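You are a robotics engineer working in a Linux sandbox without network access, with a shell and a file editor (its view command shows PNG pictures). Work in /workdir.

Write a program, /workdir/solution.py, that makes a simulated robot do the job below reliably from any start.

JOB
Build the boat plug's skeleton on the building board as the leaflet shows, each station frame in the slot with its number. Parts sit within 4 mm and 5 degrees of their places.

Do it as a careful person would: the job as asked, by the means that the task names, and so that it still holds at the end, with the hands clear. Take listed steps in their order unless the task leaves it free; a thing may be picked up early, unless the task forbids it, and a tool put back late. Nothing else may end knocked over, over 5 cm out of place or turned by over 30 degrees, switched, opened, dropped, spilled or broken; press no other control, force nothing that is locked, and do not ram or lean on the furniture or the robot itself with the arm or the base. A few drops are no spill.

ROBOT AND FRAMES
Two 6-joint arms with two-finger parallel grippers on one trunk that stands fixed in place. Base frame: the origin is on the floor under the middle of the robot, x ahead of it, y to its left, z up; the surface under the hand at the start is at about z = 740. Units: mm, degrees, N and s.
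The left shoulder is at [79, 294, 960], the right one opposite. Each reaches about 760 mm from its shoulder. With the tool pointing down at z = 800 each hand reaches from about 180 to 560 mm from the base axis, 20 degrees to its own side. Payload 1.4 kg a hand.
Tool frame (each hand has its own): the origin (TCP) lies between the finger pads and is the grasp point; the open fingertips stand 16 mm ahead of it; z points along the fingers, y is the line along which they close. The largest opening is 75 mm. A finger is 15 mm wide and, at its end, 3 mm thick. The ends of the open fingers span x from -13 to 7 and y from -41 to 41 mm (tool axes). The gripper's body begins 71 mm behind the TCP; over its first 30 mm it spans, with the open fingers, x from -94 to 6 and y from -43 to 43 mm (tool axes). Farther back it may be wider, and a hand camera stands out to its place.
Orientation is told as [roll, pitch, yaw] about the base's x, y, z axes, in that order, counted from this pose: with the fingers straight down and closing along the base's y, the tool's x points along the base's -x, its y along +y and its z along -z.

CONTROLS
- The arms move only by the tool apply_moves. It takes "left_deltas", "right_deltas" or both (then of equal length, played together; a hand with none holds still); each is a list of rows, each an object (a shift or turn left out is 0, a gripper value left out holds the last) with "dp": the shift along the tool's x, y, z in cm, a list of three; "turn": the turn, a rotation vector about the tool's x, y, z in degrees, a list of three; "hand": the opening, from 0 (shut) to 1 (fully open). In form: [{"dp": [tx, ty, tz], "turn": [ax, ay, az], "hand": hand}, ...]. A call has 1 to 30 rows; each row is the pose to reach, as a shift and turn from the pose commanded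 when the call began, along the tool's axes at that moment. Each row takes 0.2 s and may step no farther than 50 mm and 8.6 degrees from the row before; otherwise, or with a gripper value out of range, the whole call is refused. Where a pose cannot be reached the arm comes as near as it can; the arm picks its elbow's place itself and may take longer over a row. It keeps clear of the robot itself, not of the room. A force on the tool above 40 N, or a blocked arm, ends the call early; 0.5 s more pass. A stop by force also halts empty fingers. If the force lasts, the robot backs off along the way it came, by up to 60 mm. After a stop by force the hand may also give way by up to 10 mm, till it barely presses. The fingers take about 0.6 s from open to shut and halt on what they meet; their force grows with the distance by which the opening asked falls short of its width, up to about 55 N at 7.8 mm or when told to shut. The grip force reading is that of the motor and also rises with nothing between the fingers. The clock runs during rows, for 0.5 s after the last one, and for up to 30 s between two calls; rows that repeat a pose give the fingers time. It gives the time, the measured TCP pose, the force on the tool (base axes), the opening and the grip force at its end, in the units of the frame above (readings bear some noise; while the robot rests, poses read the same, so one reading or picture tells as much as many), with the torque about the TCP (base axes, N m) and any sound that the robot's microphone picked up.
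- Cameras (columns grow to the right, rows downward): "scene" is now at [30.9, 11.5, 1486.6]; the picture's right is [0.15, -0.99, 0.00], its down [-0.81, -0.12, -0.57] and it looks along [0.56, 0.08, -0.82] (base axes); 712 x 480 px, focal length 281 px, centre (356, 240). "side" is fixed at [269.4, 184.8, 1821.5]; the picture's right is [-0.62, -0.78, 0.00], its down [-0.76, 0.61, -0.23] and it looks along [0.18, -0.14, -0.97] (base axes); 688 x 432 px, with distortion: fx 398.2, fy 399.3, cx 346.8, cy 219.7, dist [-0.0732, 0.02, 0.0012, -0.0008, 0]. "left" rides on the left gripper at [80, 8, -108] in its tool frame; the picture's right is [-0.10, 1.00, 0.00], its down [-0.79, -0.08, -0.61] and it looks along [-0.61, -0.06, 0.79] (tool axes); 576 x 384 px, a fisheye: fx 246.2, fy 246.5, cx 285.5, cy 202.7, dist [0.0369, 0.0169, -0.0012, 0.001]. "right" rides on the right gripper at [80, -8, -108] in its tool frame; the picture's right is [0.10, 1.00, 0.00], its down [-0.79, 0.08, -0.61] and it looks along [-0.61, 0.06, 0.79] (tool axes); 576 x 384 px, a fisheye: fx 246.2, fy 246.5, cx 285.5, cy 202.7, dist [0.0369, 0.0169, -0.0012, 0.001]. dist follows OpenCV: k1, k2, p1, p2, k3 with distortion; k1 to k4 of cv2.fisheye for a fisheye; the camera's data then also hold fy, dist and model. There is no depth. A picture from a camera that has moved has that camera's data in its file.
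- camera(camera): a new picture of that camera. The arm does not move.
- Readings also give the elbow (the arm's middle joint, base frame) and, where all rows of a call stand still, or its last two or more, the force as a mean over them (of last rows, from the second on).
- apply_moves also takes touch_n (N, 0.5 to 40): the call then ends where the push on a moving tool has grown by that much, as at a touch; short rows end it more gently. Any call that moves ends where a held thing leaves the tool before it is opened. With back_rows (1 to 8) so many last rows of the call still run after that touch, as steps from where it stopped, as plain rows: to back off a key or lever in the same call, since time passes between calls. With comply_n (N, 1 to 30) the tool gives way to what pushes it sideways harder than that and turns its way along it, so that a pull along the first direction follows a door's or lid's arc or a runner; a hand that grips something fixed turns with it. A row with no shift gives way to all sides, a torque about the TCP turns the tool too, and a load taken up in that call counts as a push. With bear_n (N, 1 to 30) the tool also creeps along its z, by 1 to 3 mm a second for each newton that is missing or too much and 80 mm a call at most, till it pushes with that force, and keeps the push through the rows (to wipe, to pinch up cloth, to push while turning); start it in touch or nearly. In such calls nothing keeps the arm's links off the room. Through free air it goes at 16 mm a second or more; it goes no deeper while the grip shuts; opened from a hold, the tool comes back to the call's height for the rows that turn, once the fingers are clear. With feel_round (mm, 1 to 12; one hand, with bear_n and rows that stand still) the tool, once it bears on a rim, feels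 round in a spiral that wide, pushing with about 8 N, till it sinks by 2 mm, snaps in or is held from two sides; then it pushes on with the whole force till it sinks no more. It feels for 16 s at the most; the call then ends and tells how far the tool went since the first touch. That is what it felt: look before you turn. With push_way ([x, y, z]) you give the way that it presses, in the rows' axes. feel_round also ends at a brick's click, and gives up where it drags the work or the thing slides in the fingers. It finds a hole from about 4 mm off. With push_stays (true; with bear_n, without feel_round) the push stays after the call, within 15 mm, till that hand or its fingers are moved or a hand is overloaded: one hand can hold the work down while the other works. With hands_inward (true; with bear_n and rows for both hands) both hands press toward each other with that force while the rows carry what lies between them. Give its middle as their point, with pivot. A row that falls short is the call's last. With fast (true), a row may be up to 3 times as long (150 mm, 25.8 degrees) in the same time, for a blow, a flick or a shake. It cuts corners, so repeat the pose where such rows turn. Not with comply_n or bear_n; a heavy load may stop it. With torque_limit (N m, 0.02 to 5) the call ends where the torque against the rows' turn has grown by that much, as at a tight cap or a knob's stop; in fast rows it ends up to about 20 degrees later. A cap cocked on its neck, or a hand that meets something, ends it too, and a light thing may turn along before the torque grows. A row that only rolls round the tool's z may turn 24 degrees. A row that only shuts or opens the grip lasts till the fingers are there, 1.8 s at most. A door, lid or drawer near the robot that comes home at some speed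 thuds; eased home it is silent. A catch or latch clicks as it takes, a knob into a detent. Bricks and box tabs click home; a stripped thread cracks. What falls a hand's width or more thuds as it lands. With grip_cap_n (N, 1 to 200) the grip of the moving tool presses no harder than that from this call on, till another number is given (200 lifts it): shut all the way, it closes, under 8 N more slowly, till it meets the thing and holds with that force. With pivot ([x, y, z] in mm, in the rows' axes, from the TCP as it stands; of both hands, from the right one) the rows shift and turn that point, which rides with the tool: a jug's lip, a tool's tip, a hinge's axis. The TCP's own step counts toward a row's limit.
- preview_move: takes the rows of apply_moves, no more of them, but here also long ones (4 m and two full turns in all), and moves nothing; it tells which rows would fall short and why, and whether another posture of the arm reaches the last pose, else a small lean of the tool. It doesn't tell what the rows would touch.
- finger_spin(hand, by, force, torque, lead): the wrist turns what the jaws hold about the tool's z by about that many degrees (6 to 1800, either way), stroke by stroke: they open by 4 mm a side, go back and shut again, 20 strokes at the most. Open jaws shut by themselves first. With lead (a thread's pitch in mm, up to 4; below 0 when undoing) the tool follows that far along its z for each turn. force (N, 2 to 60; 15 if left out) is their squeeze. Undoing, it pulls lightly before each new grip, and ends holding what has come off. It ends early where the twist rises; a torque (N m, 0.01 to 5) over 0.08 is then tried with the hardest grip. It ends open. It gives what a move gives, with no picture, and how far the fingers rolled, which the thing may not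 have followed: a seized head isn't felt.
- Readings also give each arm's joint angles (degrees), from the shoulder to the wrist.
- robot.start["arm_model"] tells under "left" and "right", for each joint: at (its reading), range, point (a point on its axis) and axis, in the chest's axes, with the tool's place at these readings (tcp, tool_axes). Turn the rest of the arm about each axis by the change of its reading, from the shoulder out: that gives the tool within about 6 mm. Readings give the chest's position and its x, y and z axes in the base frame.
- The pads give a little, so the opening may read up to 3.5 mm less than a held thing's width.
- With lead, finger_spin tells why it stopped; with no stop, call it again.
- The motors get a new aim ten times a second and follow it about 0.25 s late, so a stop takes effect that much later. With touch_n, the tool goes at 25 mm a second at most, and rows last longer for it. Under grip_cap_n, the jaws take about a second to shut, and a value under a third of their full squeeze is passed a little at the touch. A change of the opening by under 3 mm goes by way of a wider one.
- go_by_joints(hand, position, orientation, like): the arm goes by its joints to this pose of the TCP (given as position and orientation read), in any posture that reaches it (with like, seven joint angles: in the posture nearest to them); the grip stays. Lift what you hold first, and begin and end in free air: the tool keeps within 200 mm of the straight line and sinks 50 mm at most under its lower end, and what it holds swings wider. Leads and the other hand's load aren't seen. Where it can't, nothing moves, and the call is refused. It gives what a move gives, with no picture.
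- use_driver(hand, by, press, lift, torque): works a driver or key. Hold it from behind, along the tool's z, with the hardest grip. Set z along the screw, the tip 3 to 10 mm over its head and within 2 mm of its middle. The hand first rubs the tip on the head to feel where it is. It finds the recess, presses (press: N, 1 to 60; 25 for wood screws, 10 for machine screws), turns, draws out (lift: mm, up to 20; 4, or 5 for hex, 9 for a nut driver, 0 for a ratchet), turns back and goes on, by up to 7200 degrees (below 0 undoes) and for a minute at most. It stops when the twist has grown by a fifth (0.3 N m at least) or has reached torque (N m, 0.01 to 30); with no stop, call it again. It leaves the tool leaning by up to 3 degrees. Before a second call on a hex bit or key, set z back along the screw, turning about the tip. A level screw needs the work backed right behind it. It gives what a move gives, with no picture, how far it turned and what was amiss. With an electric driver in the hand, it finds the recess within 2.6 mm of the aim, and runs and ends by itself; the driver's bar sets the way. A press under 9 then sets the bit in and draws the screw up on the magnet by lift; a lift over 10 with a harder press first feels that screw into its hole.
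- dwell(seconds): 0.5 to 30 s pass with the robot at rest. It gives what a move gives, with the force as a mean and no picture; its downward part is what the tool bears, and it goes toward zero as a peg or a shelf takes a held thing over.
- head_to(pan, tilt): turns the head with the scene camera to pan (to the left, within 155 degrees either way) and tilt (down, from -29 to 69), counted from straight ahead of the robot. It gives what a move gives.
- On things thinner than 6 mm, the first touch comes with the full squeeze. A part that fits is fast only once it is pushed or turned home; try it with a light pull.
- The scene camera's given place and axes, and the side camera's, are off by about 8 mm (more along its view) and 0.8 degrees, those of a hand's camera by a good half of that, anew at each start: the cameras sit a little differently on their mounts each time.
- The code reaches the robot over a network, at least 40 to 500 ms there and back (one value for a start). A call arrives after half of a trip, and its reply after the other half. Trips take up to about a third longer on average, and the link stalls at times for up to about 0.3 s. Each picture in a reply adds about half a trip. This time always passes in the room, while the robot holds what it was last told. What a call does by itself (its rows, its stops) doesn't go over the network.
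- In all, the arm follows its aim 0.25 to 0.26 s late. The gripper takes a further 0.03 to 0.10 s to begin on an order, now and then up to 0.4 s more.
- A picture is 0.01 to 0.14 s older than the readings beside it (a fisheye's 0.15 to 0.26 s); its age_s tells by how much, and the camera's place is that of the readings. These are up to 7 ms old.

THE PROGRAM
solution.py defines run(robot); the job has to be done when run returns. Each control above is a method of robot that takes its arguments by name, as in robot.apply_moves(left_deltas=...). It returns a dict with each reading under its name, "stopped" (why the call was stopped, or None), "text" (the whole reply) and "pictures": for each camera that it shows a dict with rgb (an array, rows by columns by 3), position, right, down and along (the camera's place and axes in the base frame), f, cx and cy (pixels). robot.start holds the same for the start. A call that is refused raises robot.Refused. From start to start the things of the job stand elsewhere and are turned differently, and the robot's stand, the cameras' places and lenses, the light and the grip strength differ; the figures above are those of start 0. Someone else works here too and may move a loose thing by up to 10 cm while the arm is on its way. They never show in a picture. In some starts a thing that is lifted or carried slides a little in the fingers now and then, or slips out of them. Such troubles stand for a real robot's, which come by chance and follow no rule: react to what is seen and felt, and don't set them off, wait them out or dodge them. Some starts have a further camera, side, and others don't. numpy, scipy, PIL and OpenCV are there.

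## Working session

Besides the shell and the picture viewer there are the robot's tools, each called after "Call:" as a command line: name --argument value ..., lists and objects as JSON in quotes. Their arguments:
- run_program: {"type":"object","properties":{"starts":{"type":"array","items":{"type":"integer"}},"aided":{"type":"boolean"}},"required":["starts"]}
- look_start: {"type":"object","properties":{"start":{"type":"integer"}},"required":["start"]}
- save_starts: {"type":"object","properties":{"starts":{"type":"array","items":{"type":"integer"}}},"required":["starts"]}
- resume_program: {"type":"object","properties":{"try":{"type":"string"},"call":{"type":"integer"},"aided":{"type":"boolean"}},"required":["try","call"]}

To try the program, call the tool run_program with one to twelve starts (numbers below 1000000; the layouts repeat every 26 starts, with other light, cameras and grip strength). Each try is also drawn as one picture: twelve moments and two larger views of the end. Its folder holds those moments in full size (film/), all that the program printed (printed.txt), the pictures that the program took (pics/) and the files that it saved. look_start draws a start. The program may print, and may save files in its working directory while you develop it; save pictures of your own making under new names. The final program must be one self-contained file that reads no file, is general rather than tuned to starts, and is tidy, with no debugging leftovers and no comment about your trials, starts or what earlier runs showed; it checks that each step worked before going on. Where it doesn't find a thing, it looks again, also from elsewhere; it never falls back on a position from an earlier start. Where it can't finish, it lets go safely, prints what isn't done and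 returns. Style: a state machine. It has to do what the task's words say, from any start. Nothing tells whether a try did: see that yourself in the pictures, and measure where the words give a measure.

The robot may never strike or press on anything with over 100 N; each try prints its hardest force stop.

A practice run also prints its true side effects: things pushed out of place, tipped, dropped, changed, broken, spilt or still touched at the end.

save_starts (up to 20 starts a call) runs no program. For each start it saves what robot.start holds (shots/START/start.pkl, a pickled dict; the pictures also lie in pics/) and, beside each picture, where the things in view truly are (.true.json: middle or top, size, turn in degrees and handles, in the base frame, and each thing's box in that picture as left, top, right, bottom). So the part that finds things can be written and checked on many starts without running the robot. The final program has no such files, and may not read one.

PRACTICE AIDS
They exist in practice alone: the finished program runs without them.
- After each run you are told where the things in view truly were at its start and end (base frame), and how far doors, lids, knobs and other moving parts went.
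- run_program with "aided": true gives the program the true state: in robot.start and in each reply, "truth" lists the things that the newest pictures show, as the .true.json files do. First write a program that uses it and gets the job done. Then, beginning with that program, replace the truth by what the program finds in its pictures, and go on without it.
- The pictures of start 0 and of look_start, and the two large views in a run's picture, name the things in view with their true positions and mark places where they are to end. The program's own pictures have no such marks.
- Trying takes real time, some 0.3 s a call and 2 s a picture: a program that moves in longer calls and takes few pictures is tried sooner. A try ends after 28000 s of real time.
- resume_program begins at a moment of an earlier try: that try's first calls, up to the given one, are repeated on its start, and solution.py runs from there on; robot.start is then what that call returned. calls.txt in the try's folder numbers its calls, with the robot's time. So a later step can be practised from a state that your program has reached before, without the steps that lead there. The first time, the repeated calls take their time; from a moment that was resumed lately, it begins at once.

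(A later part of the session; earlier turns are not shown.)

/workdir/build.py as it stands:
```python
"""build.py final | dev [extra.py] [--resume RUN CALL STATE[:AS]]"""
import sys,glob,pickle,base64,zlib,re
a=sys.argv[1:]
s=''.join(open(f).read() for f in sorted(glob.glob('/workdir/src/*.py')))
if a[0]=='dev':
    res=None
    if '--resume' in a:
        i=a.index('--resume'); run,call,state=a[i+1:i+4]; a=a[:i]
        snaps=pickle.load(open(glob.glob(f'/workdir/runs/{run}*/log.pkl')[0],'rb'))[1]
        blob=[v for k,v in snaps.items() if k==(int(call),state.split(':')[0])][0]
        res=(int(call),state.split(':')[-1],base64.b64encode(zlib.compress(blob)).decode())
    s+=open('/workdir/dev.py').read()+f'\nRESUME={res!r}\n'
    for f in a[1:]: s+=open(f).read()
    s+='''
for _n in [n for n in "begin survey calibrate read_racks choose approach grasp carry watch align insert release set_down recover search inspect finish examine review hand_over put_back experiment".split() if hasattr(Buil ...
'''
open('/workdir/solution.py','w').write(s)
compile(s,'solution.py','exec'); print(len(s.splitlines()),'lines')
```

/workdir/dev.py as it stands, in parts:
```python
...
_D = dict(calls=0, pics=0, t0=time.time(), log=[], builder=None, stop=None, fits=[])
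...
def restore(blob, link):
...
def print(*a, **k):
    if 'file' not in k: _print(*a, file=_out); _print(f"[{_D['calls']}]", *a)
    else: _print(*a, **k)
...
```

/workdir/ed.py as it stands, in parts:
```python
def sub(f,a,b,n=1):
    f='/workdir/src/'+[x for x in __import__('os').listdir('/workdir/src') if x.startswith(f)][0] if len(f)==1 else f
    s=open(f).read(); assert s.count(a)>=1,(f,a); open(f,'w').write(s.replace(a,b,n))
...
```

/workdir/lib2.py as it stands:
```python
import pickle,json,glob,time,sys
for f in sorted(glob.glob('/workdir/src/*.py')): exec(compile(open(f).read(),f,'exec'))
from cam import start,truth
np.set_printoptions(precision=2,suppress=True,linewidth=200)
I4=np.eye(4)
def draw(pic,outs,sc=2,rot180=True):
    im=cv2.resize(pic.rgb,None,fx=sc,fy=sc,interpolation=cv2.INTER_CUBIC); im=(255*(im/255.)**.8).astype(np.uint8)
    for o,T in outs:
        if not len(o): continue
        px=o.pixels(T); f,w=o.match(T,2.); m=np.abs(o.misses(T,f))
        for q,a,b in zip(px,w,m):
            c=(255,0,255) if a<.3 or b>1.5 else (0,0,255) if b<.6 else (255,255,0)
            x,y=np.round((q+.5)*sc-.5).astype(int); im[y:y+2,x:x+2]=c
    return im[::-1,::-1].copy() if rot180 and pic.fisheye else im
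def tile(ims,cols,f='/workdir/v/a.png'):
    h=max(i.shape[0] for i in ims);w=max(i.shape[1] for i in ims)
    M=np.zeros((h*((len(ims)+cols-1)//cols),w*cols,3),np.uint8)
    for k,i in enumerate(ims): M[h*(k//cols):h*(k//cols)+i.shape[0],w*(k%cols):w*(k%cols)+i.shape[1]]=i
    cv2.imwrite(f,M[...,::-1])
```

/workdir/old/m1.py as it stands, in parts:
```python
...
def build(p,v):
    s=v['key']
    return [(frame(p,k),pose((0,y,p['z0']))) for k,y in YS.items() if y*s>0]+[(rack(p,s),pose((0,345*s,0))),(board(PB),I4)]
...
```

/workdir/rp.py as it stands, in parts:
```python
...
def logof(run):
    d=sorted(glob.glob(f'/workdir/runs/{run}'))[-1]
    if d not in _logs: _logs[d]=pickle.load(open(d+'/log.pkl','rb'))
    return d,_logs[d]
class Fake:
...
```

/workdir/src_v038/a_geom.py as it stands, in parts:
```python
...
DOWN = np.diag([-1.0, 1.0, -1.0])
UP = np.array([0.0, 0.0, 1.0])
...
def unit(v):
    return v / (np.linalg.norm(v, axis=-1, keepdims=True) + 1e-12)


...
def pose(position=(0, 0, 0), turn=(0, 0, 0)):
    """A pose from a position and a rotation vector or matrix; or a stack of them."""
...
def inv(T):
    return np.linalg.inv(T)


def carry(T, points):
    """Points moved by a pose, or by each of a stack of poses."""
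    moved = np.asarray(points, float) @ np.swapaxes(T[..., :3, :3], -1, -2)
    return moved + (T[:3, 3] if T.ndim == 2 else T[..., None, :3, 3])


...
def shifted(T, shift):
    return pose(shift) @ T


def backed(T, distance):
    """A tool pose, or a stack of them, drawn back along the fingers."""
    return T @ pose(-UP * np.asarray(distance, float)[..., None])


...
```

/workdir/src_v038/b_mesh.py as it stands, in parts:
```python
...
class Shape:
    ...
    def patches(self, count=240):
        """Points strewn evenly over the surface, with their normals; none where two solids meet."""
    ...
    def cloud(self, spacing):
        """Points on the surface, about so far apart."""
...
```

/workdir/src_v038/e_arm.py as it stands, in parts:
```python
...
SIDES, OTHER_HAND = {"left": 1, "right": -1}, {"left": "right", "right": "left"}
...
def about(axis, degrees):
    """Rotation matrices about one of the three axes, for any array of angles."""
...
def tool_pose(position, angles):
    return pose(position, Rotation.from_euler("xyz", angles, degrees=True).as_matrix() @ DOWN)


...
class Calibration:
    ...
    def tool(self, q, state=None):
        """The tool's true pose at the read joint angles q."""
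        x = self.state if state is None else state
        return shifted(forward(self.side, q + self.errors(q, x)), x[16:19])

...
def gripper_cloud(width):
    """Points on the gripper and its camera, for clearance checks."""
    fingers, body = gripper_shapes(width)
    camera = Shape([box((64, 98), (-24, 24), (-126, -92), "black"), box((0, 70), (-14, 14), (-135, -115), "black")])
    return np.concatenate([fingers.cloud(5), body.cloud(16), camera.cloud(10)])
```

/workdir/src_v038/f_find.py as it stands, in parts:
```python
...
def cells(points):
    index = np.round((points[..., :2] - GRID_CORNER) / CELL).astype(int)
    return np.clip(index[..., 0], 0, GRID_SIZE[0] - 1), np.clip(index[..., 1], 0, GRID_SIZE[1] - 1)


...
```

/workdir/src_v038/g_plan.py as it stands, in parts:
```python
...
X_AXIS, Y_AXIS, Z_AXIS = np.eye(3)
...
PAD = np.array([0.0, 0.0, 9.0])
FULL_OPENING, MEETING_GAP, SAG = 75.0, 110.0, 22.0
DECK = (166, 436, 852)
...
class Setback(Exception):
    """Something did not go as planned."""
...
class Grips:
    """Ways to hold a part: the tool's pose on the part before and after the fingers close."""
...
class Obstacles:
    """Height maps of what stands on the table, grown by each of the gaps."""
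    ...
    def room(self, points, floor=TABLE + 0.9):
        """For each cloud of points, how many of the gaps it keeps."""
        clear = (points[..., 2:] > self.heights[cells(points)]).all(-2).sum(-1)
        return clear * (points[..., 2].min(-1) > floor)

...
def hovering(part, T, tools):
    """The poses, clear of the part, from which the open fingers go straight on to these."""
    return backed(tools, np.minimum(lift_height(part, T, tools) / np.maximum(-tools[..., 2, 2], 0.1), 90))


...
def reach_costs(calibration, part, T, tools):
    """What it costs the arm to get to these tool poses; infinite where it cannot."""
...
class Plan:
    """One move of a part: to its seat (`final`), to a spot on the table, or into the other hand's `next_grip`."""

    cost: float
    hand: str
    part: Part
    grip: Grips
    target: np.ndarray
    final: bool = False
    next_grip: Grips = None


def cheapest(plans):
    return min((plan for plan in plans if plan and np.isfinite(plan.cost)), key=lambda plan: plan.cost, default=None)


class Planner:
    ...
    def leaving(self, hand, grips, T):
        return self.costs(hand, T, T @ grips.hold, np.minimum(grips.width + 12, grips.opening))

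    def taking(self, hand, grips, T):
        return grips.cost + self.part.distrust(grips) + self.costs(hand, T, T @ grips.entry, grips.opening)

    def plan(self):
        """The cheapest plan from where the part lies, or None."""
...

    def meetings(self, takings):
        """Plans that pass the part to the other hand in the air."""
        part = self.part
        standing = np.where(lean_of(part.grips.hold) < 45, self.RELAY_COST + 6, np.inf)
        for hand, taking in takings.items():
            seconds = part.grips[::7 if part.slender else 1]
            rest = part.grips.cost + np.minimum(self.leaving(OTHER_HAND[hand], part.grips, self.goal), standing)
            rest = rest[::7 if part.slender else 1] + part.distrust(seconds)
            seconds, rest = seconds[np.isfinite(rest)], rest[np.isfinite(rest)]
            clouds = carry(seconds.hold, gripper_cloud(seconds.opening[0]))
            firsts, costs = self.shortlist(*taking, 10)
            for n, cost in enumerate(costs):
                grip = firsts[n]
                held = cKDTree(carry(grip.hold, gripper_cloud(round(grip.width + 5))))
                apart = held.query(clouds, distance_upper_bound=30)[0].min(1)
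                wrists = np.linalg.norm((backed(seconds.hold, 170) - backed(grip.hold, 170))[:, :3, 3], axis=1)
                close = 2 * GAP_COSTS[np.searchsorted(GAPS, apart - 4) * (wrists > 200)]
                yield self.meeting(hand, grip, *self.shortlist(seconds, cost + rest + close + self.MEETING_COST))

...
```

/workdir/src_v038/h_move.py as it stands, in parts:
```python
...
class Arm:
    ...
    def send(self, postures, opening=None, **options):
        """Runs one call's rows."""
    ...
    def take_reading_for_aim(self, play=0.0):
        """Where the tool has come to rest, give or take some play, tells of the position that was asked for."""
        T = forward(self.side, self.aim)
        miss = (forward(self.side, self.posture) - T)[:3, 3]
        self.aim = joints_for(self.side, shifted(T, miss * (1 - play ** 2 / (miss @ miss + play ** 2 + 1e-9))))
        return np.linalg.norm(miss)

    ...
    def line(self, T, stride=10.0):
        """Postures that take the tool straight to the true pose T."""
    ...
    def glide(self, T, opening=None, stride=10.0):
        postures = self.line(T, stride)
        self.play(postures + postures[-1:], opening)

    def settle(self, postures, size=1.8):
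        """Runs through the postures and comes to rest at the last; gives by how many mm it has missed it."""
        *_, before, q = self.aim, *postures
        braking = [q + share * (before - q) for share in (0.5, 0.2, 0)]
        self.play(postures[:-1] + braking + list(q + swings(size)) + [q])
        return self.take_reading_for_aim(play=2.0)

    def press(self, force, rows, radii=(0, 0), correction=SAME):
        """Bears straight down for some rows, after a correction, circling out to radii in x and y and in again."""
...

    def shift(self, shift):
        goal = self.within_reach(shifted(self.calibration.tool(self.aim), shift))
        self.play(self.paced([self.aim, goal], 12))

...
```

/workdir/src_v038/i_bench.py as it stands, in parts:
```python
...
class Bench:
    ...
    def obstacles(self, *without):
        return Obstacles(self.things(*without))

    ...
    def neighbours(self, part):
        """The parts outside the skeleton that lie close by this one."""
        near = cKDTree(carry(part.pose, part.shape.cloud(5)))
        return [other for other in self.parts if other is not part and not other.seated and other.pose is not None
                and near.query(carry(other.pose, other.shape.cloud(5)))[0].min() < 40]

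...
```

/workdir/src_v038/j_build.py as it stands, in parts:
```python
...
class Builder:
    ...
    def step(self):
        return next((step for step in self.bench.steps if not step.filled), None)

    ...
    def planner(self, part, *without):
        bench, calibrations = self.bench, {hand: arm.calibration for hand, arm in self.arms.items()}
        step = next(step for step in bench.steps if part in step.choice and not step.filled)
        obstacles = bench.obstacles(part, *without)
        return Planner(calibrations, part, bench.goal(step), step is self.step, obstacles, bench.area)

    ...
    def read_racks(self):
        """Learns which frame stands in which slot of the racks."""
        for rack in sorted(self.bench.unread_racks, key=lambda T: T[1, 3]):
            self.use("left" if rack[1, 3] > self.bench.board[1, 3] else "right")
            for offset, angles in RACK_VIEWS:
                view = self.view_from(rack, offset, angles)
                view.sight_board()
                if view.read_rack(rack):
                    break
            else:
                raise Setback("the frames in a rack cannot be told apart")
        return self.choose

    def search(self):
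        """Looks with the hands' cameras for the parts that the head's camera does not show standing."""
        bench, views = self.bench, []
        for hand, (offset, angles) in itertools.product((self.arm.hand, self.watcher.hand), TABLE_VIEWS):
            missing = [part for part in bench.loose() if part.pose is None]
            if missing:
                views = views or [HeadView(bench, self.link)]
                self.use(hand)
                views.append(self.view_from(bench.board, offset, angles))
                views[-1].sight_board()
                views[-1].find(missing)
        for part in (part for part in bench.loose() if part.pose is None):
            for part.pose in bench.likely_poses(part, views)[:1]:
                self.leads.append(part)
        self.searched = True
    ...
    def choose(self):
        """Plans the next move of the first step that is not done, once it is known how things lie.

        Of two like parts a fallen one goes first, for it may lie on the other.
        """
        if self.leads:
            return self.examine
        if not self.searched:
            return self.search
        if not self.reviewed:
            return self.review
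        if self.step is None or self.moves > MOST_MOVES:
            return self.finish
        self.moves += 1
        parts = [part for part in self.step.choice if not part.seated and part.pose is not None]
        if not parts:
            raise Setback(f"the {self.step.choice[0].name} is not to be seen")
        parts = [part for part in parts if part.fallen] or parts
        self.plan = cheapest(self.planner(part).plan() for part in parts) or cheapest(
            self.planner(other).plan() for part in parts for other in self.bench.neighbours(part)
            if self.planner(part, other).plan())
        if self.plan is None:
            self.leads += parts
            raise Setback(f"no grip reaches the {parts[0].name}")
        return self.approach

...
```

View /workdir/v/a.png

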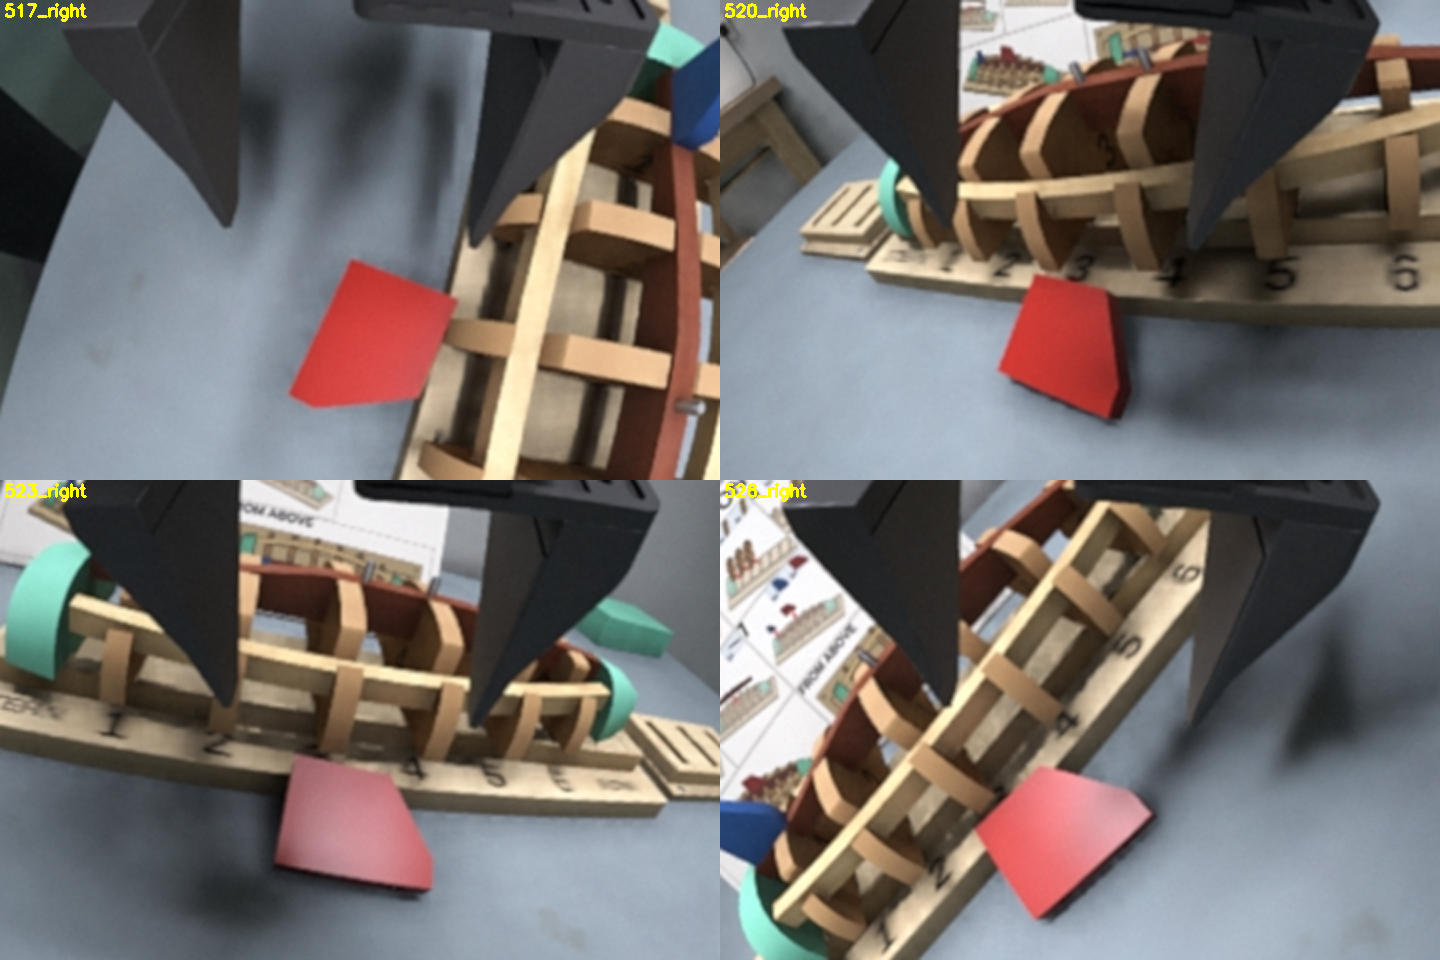

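```bash
cd /workdir; grep -c "no grip reaches" runs/0{26,27,28,29,30,32,33,34,35,36,37}_*/printed.txt | grep -v ":0"; cat xd.py xd1.py; sed -n 1,77p src/c_parts.py | grep -v '^$' | head -80; grep -n -A16 "^FINGER\|def gripper_shapes\|def gripper_cloud" src/*.py | cut -d- -f3- | head -60
```

```text
runs/032_start79/printed.txt:10
runs/032_start83/printed.txt:12
runs/034_start90/printed.txt:10

MOST_SETBACKS = 12
_carry = Builder.carry
def _dropping_carry(self):
    if 'drops' not in _D:
        rng = _D['rng'] = np.random.default_rng(int(abs(sum(self.bench.board[:2, 3])) * 1000) + SEED)
        _D['drops'] = [] if RESUME else list(rng.choice(DROPPABLE, DROP_COUNT, replace=False))
        print('DROPS', _D['drops'])
    plan, arm = self.plan, self.arm
    if plan.part.name in _D['drops']:
        _D['drops'].remove(plan.part.name)
        posture = arm.calibration.joints(shifted(plan.target, UP * (plan.part.depth + 12)) @ arm.hold)[0]
        P = arm.route(posture, self.bench.obstacles(), None, self.bench.board[0, 3] - LANES)
        k = max(1, int(_D['rng'].uniform(0, 0.92) ** 2 * len(P)))
        if k > 8: arm.play(P[:k - 8])
        P = P[max(k - 8, 0):k + 2]; k = min(k, 8)
        steps = [between(forward(arm.side, arm.aim), T) for T in forward(arm.side, np.array(P))]
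        rows = [{"dp": (s[:3] / 10).tolist(), "turn": s[3:].tolist()} for s in steps]
        rows[k - 1]['hand'] = min(1., (arm.width + 6) / 75)
        self.link.call('apply_moves', **{arm.hand + '_deltas': rows}); arm.aim = P[-1]
        arm.set_opening(0)
        raise Setback(f'DROPPED {plan.part.name} left the tool')
    return _carry(self)
Builder.carry = _dropping_carry
SEED, DROP_COUNT = 3, 3
DROPPABLE = ['bow block', 'stern block', 'frame 1', 'frame 2', 'frame 3', 'frame 4', 'frame 5', 'frame 6', 'stringer', 'keel batten', 'rudder', 'fin']
# ---------------------------------------------------------------------------
# The kit. Each part's own axes are those of the board when it is in its place: y runs from
# the bow to the stern, z is up, and the origin lies in the middle of the part's foot.
# ---------------------------------------------------------------------------
TABLE = 740.0
SLOT_FLOOR, BOARD_TOP = 17.6, 34.3
RACK_FLOOR, RACK_TOP, RACK_PITCH = 9.0, 23.3, 50.0
SHOULDER, SIDE_NOTCH, KEEL_NOTCH, KEEL_GAP = 19.0, 40.9, 52.9, 13.5
STATIONS = 135.0 - 54.0 * np.arange(6)
FRAME_SIZES = ((66.7, 66.7), (74.8, 73.4), (77.4, 80.7), (74.7, 80.7), (66.2, 76.7), (52.4, 70.4))
BOW_POCKET, STERN_POCKET = -185.0, 183.0
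FIN_PINS, RUDDER_PINS, PIN_HEIGHT = (-25.0, 15.0), (134.6, 152.5), 12.0
STRINGER_BEND = 9.55e-4
BATTEN_TOP = np.array([(-166.5, 14), (-48.5, 28), (41, 28), (121.5, 14), (166.5, 14)])
def hull_section(half_width, height, angles):
    """Points (x, z) of the superellipse that all sections of the hull follow."""
    power = 2 / 2.54
    return np.c_[half_width * np.sign(np.cos(angles)) * np.abs(np.cos(angles)) ** power,
                 SHOULDER + (height - SHOULDER) * np.abs(np.sin(angles)) ** power]
def side_notch(k):
    """The x of the inner and the outer wall of a frame's notch for a stringer."""
    from_widest = abs(STATIONS[k] - 27)
    middle, gap = 56.65 - 9.6e-4 * from_widest ** 2, 13.8 + 0.026 * from_widest
    return middle - gap / 2, middle + gap / 2
def frame_shape(k):
    (half_width, height), walls = FRAME_SIZES[k], side_notch(k)
    keel, inner, outer = (math.acos((x / half_width) ** 1.27) for x in (KEEL_GAP / 2, *walls))
    half = [(30, 0), (30, SHOULDER), *hull_section(half_width, height, np.linspace(0, outer, 5)),
            (walls[1], SIDE_NOTCH), (walls[0], SIDE_NOTCH),
            *hull_section(half_width, height, np.linspace(inner, keel, 5)), (KEEL_GAP / 2, KEEL_NOTCH)]
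    return Shape([plate(half + [(-x, z) for x, z in half[::-1]], 1, 12, "brown")])
def block_shape(sections, tenon):
    rings = [[(x, y, z) for x, z in hull_section(half_width, height, np.linspace(0, math.pi, 15))]
             for y, half_width, height in sections]
    return Shape([(rings, "green"), box((-tenon[0], tenon[0]), (-tenon[1], tenon[1]), (0, SHOULDER), "green")])
def stringer_shape():
    return Shape([([[(x - STRINGER_BEND * y * y, y, z) for x, z in ((-6.15, 0), (6.15, 0), (6.15, 14), (-6.15, 14))]
                    for y in np.linspace(-165.4, 165.4, 13)], "pine")])
def batten_shape():
    profile = [(166.5, 0), (-166.5, 0), *BATTEN_TOP]
    corners = np.arange(6) * math.pi / 3
    pins = [([[(2.6 * math.cos(a), y + 2.6 * math.sin(a), z) for a in corners] for z in (foot, foot + PIN_HEIGHT)],
             "steel") for places, foot in ((FIN_PINS, 28), (RUDDER_PINS, 14)) for y in places]
    return Shape([plate(profile, 0, 12, "mahogany")] + pins)
def blade_shape(half_length, top_front, height, colour):
    outline = [(half_length, 0), (-half_length, 0), (-half_length, 13.7), (top_front, height), (half_length, height)]
    return Shape([plate(outline, 0, 12, colour)])
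def board_shape():
    wall, levels = 41.9, (SLOT_FLOOR, BOARD_TOP)
    solids = [box((-74.8, 74.4), (-234.7, 234.7), (0, SLOT_FLOOR), "pine"),
              box((-40, 40), (-217, 213), (1, SLOT_FLOOR + 0.05), "pit")]
    holes = [(BOW_POCKET, 17.4, 14.35), *((y, 6.32, 30.25) for y in STATIONS[::-1]), (STERN_POCKET, 15.45, 25.3)]
    reached = -219
    for y, half_length, half_width in holes:
        along = (y - half_length, y + half_length)
        solids += [box((-wall, wall), (reached, along[0]), levels, "pine"),
                   box((-wall, -half_width), along, levels, "pine"), box((half_width, wall), along, levels, "pine")]
        reached = along[1]
    return Shape(solids + [box((-wall, wall), (reached, 215), levels, "pine")])
63, 2.9, 23.7), (-18.8, -36.6, 1.5, 11), (-10, -28, 0.6, 7.5), (16, -6, 0, 2.9)])
HAND_BALLS = np.array([(-44, 0, -85, 80), (-44, 0, -160, 55), (72, 0, -112, 40), (-10, 0, -20, 50.0)])


def about(axis, degrees):
    """Rotation matrices about one of the three axes, for any array of angles."""
    angle = np.radians(degrees)
    i, j = (axis + 1) % 3, (axis + 2) % 3
    R = np.zeros(np.shape(angle) + (3, 3))
    R[..., axis, axis] = 1
    R[..., i, i] = R[..., j, j] = np.cos(angle)
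    R[..., j, i] = np.sin(angle)
    R[..., i, j] = -R[..., j, i]
    return R


def arm_links(side, q):

src/e_arm.py:166:def gripper_shapes(width):
    """The fingers, and the body above them, at an opening in mm."""
    fingers = [([[(6, s * (width / 2 + inner), z), (6, s * (width / 2 + outer), z),
                  (back, s * (width / 2 + 0.4 * inner + 0.6 * outer), z), (back, s * (width / 2 + inner), z)]
                 for z, back, inner, outer in FINGER], "black") for s in (1, -1)]
    roots = [([[(8, s * (width / 2 + 1), z), (8, s * (width / 2 + 29), z),
                (back, s * (width / 2 + 29), z), (back, s * (width / 2 + 1), z)]
               for z, back in ((-48, -64), (-62, -96), (-72, -96))], "black") for s in (1, -1)]
    span = max(48, width / 2 + 29)
    body = [box((-96, 9), (-span, span), (-100, -58), "black"), box((-80, -8), (-36, 36), (-200, -100), "black")]
    return Shape(fingers), Shape(roots + body)


@functools.lru_cache(64)
src/e_arm.py:180:def gripper_cloud(width):
    """Points on the gripper and its camera, for clearance checks."""
    fingers, body = gripper_shapes(width)
    camera = Shape([box((64, 98), (-24, 24), (-126, -92), "black"), box((0, 70), (-14, 14), (-135, -115), "black")])
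    return np.concatenate([fingers.cloud(5), body.cloud(16), camera.cloud(10)])
```

```bash
cd /workdir; sed -n 1,135p src/i_bench.py; sed -n 55,99p src/b_mesh.py
```

```text
# ---------------------------------------------------------------------------
# What is known of the table, and the views that keep it up to date
# ---------------------------------------------------------------------------

class Bench:
    """The things on the table. The board, as first seen, sets the frame for all the rest."""

    def __init__(self):
        self.parts = make_parts()
        self.frames = [part for part in self.parts if part.shape in FRAMES]
        self.steps = make_steps(self.parts)
        self.board, self.leaflet, self.area = None, None, None
        self.racks, self.unread_racks = [], []

    def things(self, *without):
        """All that has a known place, as (shape, pose)."""
        things = [(BOARD, self.board), (LEAFLET, self.leaflet), *((RACK, T) for T in self.racks),
                  *((FULL_RACK, T) for T in self.unread_racks),
                  *((part.shape, part.pose) for part in self.parts if part not in without)]
        return [(shape, T) for shape, T in things if T is not None and shape not in without]

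    def obstacles(self, *without):
        return Obstacles(self.things(*without))

    def skeleton(self):
        """The board with the parts that stand fast in it, in its own frame; and all the other things."""
        steps = [step for step in self.steps if step.filled and not step.filled.slender and not step.base]
        return ([(BOARD, SAME)] + [(step.filled.shape, step.place) for step in steps],
                self.things(BOARD, *(step.filled for step in steps)))

    def place(self, step):
        """A step's place in the board's frame."""
        return step.base.place @ step.place if step.base else step.place

    def goal(self, step):
        """Where a step's part has to go, given where its base truly sits."""
        return step.base.filled.pose @ step.place if step.base and step.base.filled else self.board @ self.place(step)

    def loose(self):
        """The parts that are neither in the skeleton nor in a rack."""
        return [part for part in self.parts if not part.seated and not part.slotted
                and (part not in self.frames or len(self.racks) * len(RACK_SLOTS) == len(self.frames))]

    def neighbours(self, part):
        """The parts outside the skeleton that lie close by this one."""
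        near = cKDTree(carry(part.pose, part.shape.cloud(5)))
        return [other for other in self.parts if other is not part and not other.seated and other.pose is not None
                and near.query(carry(other.pose, other.shape.cloud(5)))[0].min() < 40]

    def in_place(self, step, part):
        off = between(self.board @ self.place(step), part.pose)
        return np.linalg.norm(off[:3]) < 3.2 and np.linalg.norm(off[3:]) < 4

    def seat(self, part):
        """Counts a part as seated if it sits in an open place of its own; tells whether it does."""
        for step in self.steps:
            if part in step.choice and not step.filled and self.in_place(step, part):
                step.filled, part.seated, part.slotted, part.fallen = part, True, False, False
                break
        return part.seated

    def seats_near(self, part):
        seats = [self.board @ self.place(step) for step in self.steps if part in step.choice and not step.filled]
        return [T for T in seats if np.linalg.norm(carry(T - part.pose, part.shape.middle)) < 25]

    def covered(self, step):
        """Whether other parts rest on this step's."""
        beneath = not step.filled.slender and not step.base
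        return any(other.base is step or (beneath and other.filled.slender) for other in self.steps if other.filled)

    def likely_poses(self, part, views, around=None):
        """Where some views show the colour of a lost part: anywhere within reach, or around a point."""
        traces = [Traces(view, part.colour, self.things(part)) for view in views]
        low, high = np.c_[self.area + ((-30, -60), (70, 60)), (TABLE, TABLE + 150)]
        if around is not None:
            low, high = np.maximum(low, around - (60, 60, np.inf)), np.minimum(high, around + 60)
        return likely_poses(part.shape, traces, low, high, np.maximum(self.obstacles(part).heights[..., 2], TABLE) + 50)

    def pinpoint(self, part, views, guesses):
        """The pose, near one of the guesses or turned over from it, that best lays the part on the views; or None."""
        shape, others, tried, results = part.shape, self.things(part), [], []
        turn = 2.5 if part.slender else 5
        for T in [half_turned(shape, T, axis) for T in guesses for axis in (0 * UP, *np.eye(3))]:
            points = carry(T, shape.cloud(10))
            if len(tried) == 12 or any(tree.query(points)[0].max() < 6 for tree in tried):
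                continue
            tried.append(cKDTree(carry(T, shape.cloud(3))))
            for size in (1, 0.5, 0.25):
                spread, scores = spread_at(spread_of(4, 4, 4, turn, 6, turn) * size ** 2, pose(-shape.middle)), []
                for view in views[::1 if size != 0.5 else -1]:
                    fit = view.fit([(shape, SAME)], T, spread, others)
                    if fit.score > 0.3:
                        T, spread = fit.place, np.linalg.inv((fit.stiffness + np.linalg.inv(fit.cov)) / 2)
                    scores.append((fit.score * fit.count, fit.count))
            found, count = np.sum(scores, 0)
            results.append((found / (count + 30), T))
        score, T = max(results, key=lambda r: r[0], default=(0, None))
        return T if score > 0.4 else None


class View:
    """A picture from a camera whose pose is known."""

    SPACING, GOOD_SCORE = 1.5, 0.5

    def __init__(self, bench, picture, camera):
        self.bench, self.picture, self.camera, self.placed = bench, picture, camera, False

    def foreground(self):
        """What rides with the camera, as (shape, pose in the camera)."""
        return []

    def doubt(self, T):
        """The spread that the camera's own uncertainty adds to a pose."""
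        return spread_of(1, 1, 1.5, 0.4, 0.4, 0.4)

    def fit(self, bodies, T, spread, others):
        """Fits bodies that lie about at T, among other things; also gives their pose on the table."""
        back = inv(self.camera)
        others = [(shape, back @ B) for shape, B in others] + self.foreground()
        fit = Fit(self.picture, bodies, back @ T, spread + self.doubt(T), others, back[:3, 2], self.SPACING)
        fit.place = self.camera @ fit.pose
        return fit

    def top_view(self, things):
        return TopView(self.picture, self.camera, things + [(shape, self.camera @ T) for shape, T in self.foreground()])

    def fit_part(self, part, T, spread):
        """Fits one part. A slender one is slid along its length if its ends are not where they should be."""
        fits = []
        for distance in sorted(range(-104, 105, 8), key=abs):
            fit = self.fit([(part.shape, SAME)], nudged(T, part.slide(distance)), spread, self.bench.things(part))
            backing = fit.backing(part.slide(1)) if part.slender and fit.score > 0.35 else 0
            if not fits and not 0 < backing < 0.6:
                return fit
                own += [[a[k - 1], a[k], b[k], b[k - 1]] for k in range(len(a))]
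            faces += own
            colours += [np.log(COLOURS[colour])] * len(own)
        self.vertices = V = np.array(vertices)
        self.normals = unit(np.array([np.cross(V[f], np.roll(V[f], -1, 0)).sum(0) for f in faces]))
        self.anchors = np.array([V[f].mean(0) for f in faces])
        self.colours = np.array(colours)
        triangles, sides = [], {}
        for n, f in enumerate(faces):
            parts = triangulate(V[f]) if len(f) > 4 else [(0, 1, 2), (0, 2, 3)][:len(f) - 2]
            triangles += [[f[i] for i in t] + [n] for t in parts]
            for k in range(len(f)):
                sides.setdefault(tuple(sorted((f[k - 1], f[k]))), []).append(n)
        self.triangles = np.array(triangles)
        self.edges = np.array([[*ends, *pair] for ends, pair in sides.items()])
        self.sharp = (self.normals[self.edges[:, 2]] * self.normals[self.edges[:, 3]]).sum(1) < 0.8
        self.low, self.high = V.min(0), V.max(0)
        self.middle = (self.low + self.high) / 2

    @functools.lru_cache(None)
    def patches(self, count=240):
        """Points strewn evenly over the surface, with their normals; none where two solids meet."""
        a, b, c = (self.vertices[self.triangles[:, k]] for k in range(3))
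        areas = np.linalg.norm(np.cross(b - a, c - a), axis=1).cumsum()
        n = np.searchsorted(areas, (np.arange(count) + 0.5) / count * areas[-1])
        u, v = np.sort(np.outer(np.arange(count), (0.7549, 0.5698)) % 1).T[..., None]
        points, normals = a[n] * u + b[n] * (v - u) + c[n] * (1 - v), self.normals[self.triangles[n, 3]]
        gaps = points[:, None] - points
        joined = (normals @ normals.T < -0.99) & (np.abs((gaps * normals).sum(-1)) < 0.3)
        outer = ~(joined & (np.linalg.norm(gaps, axis=-1) < 7)).any(1)
        return points[outer], normals[outer]

    @functools.lru_cache(None)
    def cloud(self, spacing):
        """Points on the surface, about so far apart."""
        points = [self.vertices]
        for a, b, c in self.vertices[self.triangles[:, :3]]:
            n = 1 + int(max(np.linalg.norm([b - a, c - b, a - c], axis=1)) / spacing)
            i, j = np.triu_indices(n + 1)
            points.append(a + np.outer(i, b - a) / n + np.outer(j - i, c - a) / n)
        points = np.concatenate(points)
        first = np.unique(np.round(points / spacing) @ (1e8, 1e4, 1), return_index=True)[1]
        return points[np.union1d(first, np.arange(len(self.vertices)))]
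```

```bash
cd /workdir; for r in 032_start79 032_start83 034_start90; do echo == $r; grep -m3 -B1 "no grip" runs/$r/printed.txt | cut -c1-120 | head -4; grep PINPOINT runs/$r/dev.txt | tail -1 | cut -c1-260; grep -E "^\[[0-9]+\] t=.* choose" runs/$r/dev.txt | tail -3; done; sed -n 1,14p src/e_arm.py | tail -10; grep -n -A8 "^def cells\|^def grown\|^GRID" src/f_find.py | head -40; cat ed.py
```

```text
== 032_start79
[380] Setback: DROPPED stringer left the tool.
[453] Setback: no grip reaches the stringer.
[466] Setback: no grip reaches the stringer.
[486] Setback: no grip reaches the stringer.
    PINPOINT stringer 17 144 best [0.84 0.84 0.84 0.84] (array([448.52,  37.37, 758.91]), array([-1.  ,  0.02,  0.03]), 'TRUTH curved s est-true [-0.3 -0.4 -0.1] tilt 90 88.2 yaw 1.1')
[616] t=1308 choose  cpu=237 real=1649
[616] t=1308 choose  cpu=237 real=1649
[618] t=1323 choose  cpu=237 real=1659
== 032_start83
[51] Setback: DROPPED bow block left the tool.
[90] Setback: no grip reaches the bow block.
[106] Setback: no grip reaches the bow block.
[122] Setback: no grip reaches the bow block.
    PINPOINT bow block 17 144 best [0.84 0.84 0.83 0.3 ] (array([ 300.98, -355.97,  769.62]), array([-0.01,  0.74,  0.68]), 'TRUTH bow bloc est-true [ 0.5 -1.   1.6] tilt 48 47.5 yaw -0.1')
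[266] t=581 choose  cpu=160 real=793
[266] t=581 choose  cpu=160 real=793
[266] t=581 choose  cpu=160 real=793
== 034_start90
[524] Setback: the keel batten is not where it was.
[573] Setback: no grip reaches the keel batten.
[596] Setback: no grip reaches the keel batten.
[621] Setback: no grip reaches the keel batten.
    PINPOINT keel batten 17 144 best [0.79 0.73 0.67 0.67] (array([442.92, -44.49, 755.3 ]), array([-0.87,  0.  ,  0.48]), 'TRUTH keel bat est-true [ 0.1 -1.2  0.3] tilt 60 61.0 yaw 0.5')
[793] t=1638 choose  cpu=382 real=2218
[793] t=1638 choose  cpu=382 real=2218
[796] t=1654 choose  cpu=382 real=2235
SIDES, OTHER_HAND = {"left": 1, "right": -1}, {"left": "right", "right": "left"}
UPPER_ARM, FOREARM, WRIST_LINK = 264.0, math.hypot(245, 60), 74.0
FOREARM_BEND = math.atan2(60, 245)
WRIST_TO_TCP = np.array([44.0, 0.0, 166.3])
JOINT_LOW = np.array([-148, -88, 33, -88, 2, -118.0])
JOINT_HIGH = np.array([173, 118, 165, 88, 178, 118.0])
# Sections of a finger: z, the x of its back, and how far its inner and outer faces stand from the pad.
FINGER = np.array([(-49.3, -63, 2.9, 23.7), (-18.8, -36.6, 1.5, 11), (-10, -28, 0.6, 7.5), (16, -6, 0, 2.9)])
HAND_BALLS = np.array([(-44, 0, -85, 80), (-44, 0, -160, 55), (72, 0, -112, 40), (-10, 0, -20, 50.0)])

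6:GRID_CORNER, GRID_SIZE = np.array([-20.0, -800.0]), (500, 800)
7:GRID = np.dstack([np.moveaxis(np.indices(GRID_SIZE), 0, -1) * CELL + GRID_CORNER, np.full(GRID_SIZE, TABLE)])
8-HUES = {"wood": (-7, 32, 0.14), "mahogany": (-23.5, -9, 0.22), "red": (-50, -23.5, 0.22),
9-        "green": (88, 150, 0.17), "blue": (165, 205, 0.25)}
10-
11-
12-def coloured(tones, colour):
13-    """Where tones, counted from those of the table, are of a colour. Wood is either pine or brown."""
14-    light, warm, green = np.moveaxis(tones, -1, 0)
15-    low, high, least = HUES.get(colour, HUES["wood"])
--
27:def cells(points):
28-    index = np.round((points[..., :2] - GRID_CORNER) / CELL).astype(int)
29-    return np.clip(index[..., 0], 0, GRID_SIZE[0] - 1), np.clip(index[..., 1], 0, GRID_SIZE[1] - 1)
30-
31-
32:def grown(image, radius):
33-    return cv2.dilate(image, np.ones((2 * int(radius / CELL) + 1,) * 2, np.uint8))
34-
35-
36-def resting(shape, x, y, yaw):
37-    """The pose of a shape that stands on the table with its middle over (x, y)."""
38-    middle = rot([0, 0, yaw]) @ shape.middle
39-    return pose((x - middle[0], y - middle[1], TABLE), (0, 0, yaw))
40-
def sub(f,a,b,n=1):
    f='/workdir/src/'+[x for x in __import__('os').listdir('/workdir/src') if x.startswith(f)][0] if len(f)==1 else f
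    s=open(f).read(); assert s.count(a)>=1,(f,a); open(f,'w').write(s.replace(a,b,n))
def span(f,a,b,new):
    f='/workdir/src/'+[x for x in __import__('os').listdir('/workdir/src') if x.startswith(f)][0] if len(f)==1 else f
    s=open(f).read(); i=s.index(a); j=s.index(b,i) if b else len(s); open(f,'w').write(s[:i]+new+s[j:])
```

```bash
cd /workdir; python3 - <<'E'
exec(open('ed.py').read())
sub('g','''    """One move of a part: to its seat (`final`), to a spot on the table, or into the other hand's `next_grip`."""
''','''    """One move of a part: to its seat (`final`), to a spot on the table, or into the other hand's `next_grip`.

    A grip of no width stands for the shut fingertips, which slide the part along the table.
    """
''')
sub('g','''    def meetings(self, takings):''','''    def way_out(self):
        """The level shift that best takes the part away from other things, and on to the free table."""
        ways = about(2, np.arange(0, 360, 15)) @ (HAUL * X_AXIS)
        shifts = ways[:, None, None] * np.linspace(0.2, 1, 5)[:, None, None]
        points = carry(self.part.pose, self.part.shape.cloud(5)) + shifts
        crowding = (points[..., 2:] < self.obstacles.heights[cells(points)]) @ (4, 2, 1, 1)
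        straying = np.linalg.norm(points[..., :2] - np.clip(points[..., :2], *self.area), axis=-1)
        return ways[np.argmin((crowding + straying / 30).mean((1, 2)))]

    def hauls(self):
        """Plans that slide the part into the open, the fingertips set down behind it or else on top of it."""
        shape, T, way = self.part.shape, self.part.pose, self.way_out()
        points, normals = shape.patches()
        points, normals, ahead = carry(T, points), normals @ T[:3, :3].T, unit(way)
        offsets, on_top = points - points.mean(0), normals[:, 2] > 0.6
        cost = np.abs(offsets @ np.cross(UP, ahead)) / 4 + offsets @ ahead / 10 + 10 * normals @ (ahead - UP / 2)
        usable = np.flatnonzero(on_top | (normals @ ahead < -0.5))
        rng = np.random.default_rng(0)
        spots = rng.choice(usable[np.argsort(cost[usable])[:60]], 3000)
        tips = points[spots] + 8 * np.where(on_top[spots, None], UP, normals[spots])
        tools = backed(tool_pose(tips, rng.uniform((-35, -50, -100), (35, 25, 100), (len(tips), 3))), 16)
        free = Obstacles([(shape, T)]).room(carry(tools, gripper_cloud(0))) > 0
        holds, target = inv(T) @ tools[free], shifted(T, way)
        grips = Grips(holds, holds, np.zeros(len(holds)), np.zeros(len(holds)), cost[spots[free]])
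        for hand in SIDES if free.any() else ():
            cost = self.taking(hand, grips, T) + self.leaving(hand, grips, target)
            yield Plan(cost.min(), hand, self.part, grips[cost.argmin()], target)

    def meetings(self, takings):''')
sub('g','FULL_OPENING, MEETING_GAP, SAG = 75.0, 110.0, 22.0','FULL_OPENING, MEETING_GAP, SAG, HAUL = 75.0, 110.0, 22.0, 50.0')
sub('h','''    def shift(self, shift):''','''    def sweep(self, shift, force=3):
        """Bears lightly down while it goes along the table."""
        postures = self.line(shifted(self.calibration.tool(self.aim), shift), 4)
        self.send(postures + postures[-1:], bear_n=force, push_way=(-self.tool[2, :3]).tolist())
        self.take_reading_for_aim()

    def shift(self, shift):''')
sub('j','''            if self.planner(part, other).plan())
        if self.plan is None:
''','''            if self.planner(part, other).plan()) or cheapest(
            plan for part in parts if not part.slotted for plan in self.planner(part).hauls())
        if self.plan is None:
''')
sub('j','''            return self.choose
        return self.grasp
''','''            return self.choose
        return self.grasp if plan.grip.width else self.haul

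    def haul(self):
        """Slides a part that no grip reaches into the open; it needs a close look after that."""
        arm, part = self.arm, self.plan.part
        entry, way = part.pose @ self.plan.grip.entry, carry(self.plan.target - part.pose, part.shape.middle)
        part.fallen = True
        arm.glide(hovering(part, part.pose, entry))
        arm.settle(arm.line(entry), size=1.4)
        arm.press(2, 5)
        arm.sweep(way * (1, 1, 0))
        part.pose = self.plan.target
        arm.glide(hovering(part, part.pose, arm.tool))
        raise Setback(f"the {part.name} had to be slid into the open")
''')
sub('/workdir/build.py','hand_over put_back','hand_over haul put_back')
E
grep -n -A8 "^def backed\|^def tool_pose\|^def carry" src/a_geom.py | head -40; grep -n -A14 "def find_area" src/i_bench.py
cat > h43.py <<'E'
exec(open('rp.py').read())
def _desc(T):
    e = Rotation.from_matrix(T[:3, :3] @ DOWN).as_euler('xyz', degrees=True); return f'{T[:3, 3].round().astype(int)}{e.round().astype(int)}'
for run in sys.argv[1:]:
    d,(log,snaps)=logof(run); seen=0
    for (c,st),blob in snaps.items():
        if st!='choose' or not any(k==(c,'recover') for k in snaps): continue
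        b=restore(blob,Fake(log[0],d))
        if b.leads or not b.step: continue
        for part in b.step.choice:
            if part.seated or part.pose is None or not part.fallen: continue
            P=b.planner(part); t=time.time(); p=P.plan(); t1=time.time()
            print(run,c,part.name,carry(part.pose,part.shape.middle).round(),'area',b.bench.area.round().tolist(),'plan',p and round(p.cost))
            for h in P.hauls(): print('    ',h.hand,round(h.cost,1),'way',(h.target-part.pose)[:3,3].round(),'tip',_desc(backed(part.pose@h.grip.entry,-16)),round(time.time()-t1,1))
        seen+=1
        if seen==2: break
E
python3 h43.py 032_start79 032_start83 034_start90
```

```text
54:def carry(T, points):
55-    """Points moved by a pose, or by each of a stack of poses."""
56-    moved = np.asarray(points, float) @ np.swapaxes(T[..., :3, :3], -1, -2)
57-    return moved + (T[:3, 3] if T.ndim == 2 else T[..., None, :3, 3])
58-
59-
60-def nudged(T, step):
61-    """T shifted and turned along its own axes."""
62-    return T @ pose(step[:3], step[3:])
--
75:def backed(T, distance):
76-    """A tool pose, or a stack of them, drawn back along the fingers."""
77-    return T @ pose(-UP * np.asarray(distance, float)[..., None])
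78-
79-
80-def yaw_of(T):
81-    return math.degrees(math.atan2(T[1, 0] - T[0, 1], T[0, 0] + T[1, 1]))
82-
83-
203:    def find_area(self):
204-        """The part of the table on which things may be stood: from its near edge to the board."""
205-        bench = self.bench
206-        x, y, _ = np.array([carry(T, shape.middle) for shape, T in bench.things(LEAFLET)]).T
207-        near = self.top_view([]).near_edge(x.min()) + 15
208-        bench.area = np.array([(near, y.min() - 70), (bench.board[0, 3] + 60, y.max() + 70)])
209-
210-    def find_racks(self):
211-        bench = self.bench
212-        bodies = [(RACK, SAME)] + [(FRAMES[1], slot) for slot in RACK_SLOTS]
213-        while len(bench.racks) + len(bench.unread_racks) < len(FRAMES) / len(RACK_SLOTS):
214-            fits = [self.fit(bodies, T, table_spread(T, 6, 10), bench.things())
215-                    for _, T in self.top_view(bench.things()).candidates(FULL_RACK, "wood")]
216-            fit = max(fits, key=lambda f: f.score, default=None)
217-            if fit is None or fit.score < 0.35:
032_start79 453 stringer [448.  38. 759.] area [[271.0, -475.0], [593.0, 433.0]] plan 67
     left -8.6 way [-13. -48.   0.] tip [440 211 778][-16  -1  23] 0.8
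     right -3.3 way [-13. -48.   0.] tip [440 211 778][ 26 -33   3] 1.2
032_start79 466 stringer [449.  38. 759.] area [[271.0, -475.0], [593.0, 433.0]] plan 67
     left -9.6 way [-13. -48.   0.] tip [443 211 776][-12  -7  28] 0.8
     right -1.2 way [-13. -48.   0.] tip [452 193 787][ 30 -14 -29] 1.3
032_start83 90 bow block [ 299. -354.  771.] area [[221.0, -415.0], [542.0, 489.0]] plan None
     left inf way [50.  0.  0.] tip [ 268 -379  795][-31 -48  15] 0.3
     right -12.0 way [50.  0.  0.] tip [ 267 -352  785][-5 -5 70] 0.5
032_start83 106 bow block [ 300. -355.  769.] area [[221.0, -415.0], [542.0, 489.0]] plan None
     left inf way [50.  0.  0.] tip [ 269 -380  793][-31 -48  15] 0.2
     right -11.5 way [50.  0.  0.] tip [ 268 -353  784][  7 -10 -86] 0.4
034_start90 573 keel batten [443. -69. 751.] area [[271.0, -611.0], [590.0, 376.0]] plan None
     left 2.5 way [-50.   0.   0.] tip [443 -64 765][ 34  22 -99] 0.6
     right 1.1 way [-50.   0.   0.] tip [427 -67 760][ -9 -16  98] 1.0
034_start90 596 keel batten [443. -43. 755.] area [[271.0, -611.0], [590.0, 376.0]] plan None
     left 4.2 way [-50.   0.   0.] tip [436 -50 766][ 33  11 -98] 0.6
     right 4.2 way [-50.   0.   0.] tip [436 -54 767][-20  -3  96] 1.0
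```

```bash
cd /workdir; cat > xs.py <<'E'

MOST_SETBACKS = 20
def _stop_when_seated(b, name):
    _D.setdefault('first', b.step)
    _D.setdefault('sb', b.setbacks)
    return (name == 'survey' and _D['first'].filled is not None) or b.setbacks > _D['sb'] + 7
_D['stop'] = _stop_when_seated
E
python3 build.py dev xs.py --resume 034_start90 573 choose
cat > h44.py <<'E'
exec(open('rp.py').read())
d,(log,snaps)=logof('032_start83')
for c in (90,106,122,266):
    b=restore(snaps[c,'choose'],Fake(log[0],d)); part=b.step.choice[0]; P=b.planner(part)
    print(c,carry(part.pose,part.shape.middle).round(1),part.pose[:3,:3].round(2).tolist(),'low',carry(part.pose,part.shape.vertices)[:,2].min().round(1),[(o.name,carry(o.pose,o.shape.middle).round()) for o in b.bench.neighbours(part)])
    for nm,g in (('grips',part.grips),('spare',part.spare_grips)):
        for hand in SIDES:
            tools=part.pose@g.entry; r=reach_costs(P.calibrations[hand],part,part.pose,tools); t=P.taking(hand,g,part.pose)
            print('  ',nm,hand,len(r),np.isfinite(r).sum(),np.isfinite(t).sum(),np.sort(t)[:3].round())
    p=P.plan(); print('  plan',p and p.cost)
E
python3 h44.py
```

```text
2698 lines
90 [ 299.3 -354.4  770.7] [[0.38, -0.62, 0.68], [0.92, 0.26, -0.28], [-0.0, 0.74, 0.68]] low 741.4 []
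   grips left 216 0 0 [inf inf inf]
   grips right 216 0 0 [inf inf inf]
   spare left 364 10 0 [inf inf inf]
   spare right 364 18 0 [inf inf inf]
  plan None
106 [ 300.3 -355.4  769.3] [[0.38, -0.62, 0.68], [0.92, 0.26, -0.28], [-0.01, 0.74, 0.67]] low 740.0 []
   grips left 216 0 0 [inf inf inf]
   grips right 216 0 0 [inf inf inf]
   spare left 364 10 0 [inf inf inf]
   spare right 364 18 0 [inf inf inf]
  plan None
122 [ 300.6 -355.5  769.4] [[0.38, -0.62, 0.69], [0.92, 0.26, -0.28], [-0.01, 0.74, 0.67]] low 740.1 []
   grips left 216 0 0 [inf inf inf]
   grips right 216 0 0 [inf inf inf]
   spare left 364 10 0 [inf inf inf]
   spare right 364 18 0 [inf inf inf]
  plan None
266 [ 301.  -356.   769.6] [[0.38, -0.62, 0.68], [0.92, 0.26, -0.28], [-0.01, 0.74, 0.68]] low 740.2 []
   grips left 216 0 0 [inf inf inf]
   grips right 216 0 0 [inf inf inf]
   spare left 364 10 0 [inf inf inf]
   spare right 364 18 0 [inf inf inf]
  plan None
```

Call:
resume_program --try "034_start90" --call 573 --aided true

```text
start 90: the program ran to its end; ended at 1716 s after 208 calls; force stops 0; side effects: none; picture: runs/040_start90/film.png
truly, at the start (base frame, mm): first station frame middle [540.0, -395.0, 782.0], turned -90.0 degrees; second station frame middle [540.0, 245.0, 786.0], turned -90.0 degrees; third station frame middle [540.0, -445.0, 789.0], turned -90.0 degrees; fourth station frame middle [540.0, 345.0, 789.0], turned -90.0 degrees; fifth station frame middle [540.0, -345.0, 788.0], turned -90.0 degrees; sixth station frame middle [540.0, 295.0, 784.0], turned -90.0 degrees; stern block middle [396.0, 316.0, 773.0], turned -19.0 degrees; bow block middle [390.0, -529.0, 773.0], turned -68.0 degrees; curved stringer middle [369.0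, -50.0, 747.0], turned -90.0 degrees; curved stringer middle [307.0, -66.0, 747.0], turned -91.0 degrees; keel fin middle [347.0, -403.0, 767.0], turned -99.0 degrees; rudder middle [421.0, 188.0, 761.0], turned -6.0 degrees; keel batten middle [434.0, -32.0, 760.0], turned -93.0 degrees
truly, at the end (base frame, mm): first station frame middle [540.0, 85.0, 791.0], turned -90.0 degrees; second station frame middle [540.0, 31.0, 795.0], turned -90.0 degrees; third station frame middle [540.0, -23.0, 798.0], turned -90.0 degrees; fourth station frame middle [540.0, -77.0, 798.0], turned -90.0 degrees; fifth station frame middle [540.0, -131.0, 797.0], turned -90.0 degrees; sixth station frame middle [540.0, -185.0, 793.0], turned -90.0 degrees; stern block middle [540.0, 134.0, 792.0], turned -90.0 degrees; bow block middle [540.0, -243.0, 791.0], turned -89.0 degrees; curved stringer middle [497.0, -47.0, 806.0], turned 93.0 degrees; curved stringer middle [582.0, -47.0, 806.0], turned -93.0 degrees; keel fin middle [289.0, -400.0, 746.0], turned -77.0 degrees; rudder middle [421.0, 188.0, 761.0], turned -6.0 degrees; keel batten middle [540.0, -48.0, 831.0], turned -90.0 degrees; leaflet middle [800.0, -73.0, 873.0], turned -76.0 degrees
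[580] Setback: the keel batten had to be slid into the open.
[614] Setback: the keel batten had to be slid into the open.
[646] Setback: the keel batten has slid in the fingers.
[657] Setback: the keel batten could not be stood upright.
[781] calls 781 pics 62 real 778
```

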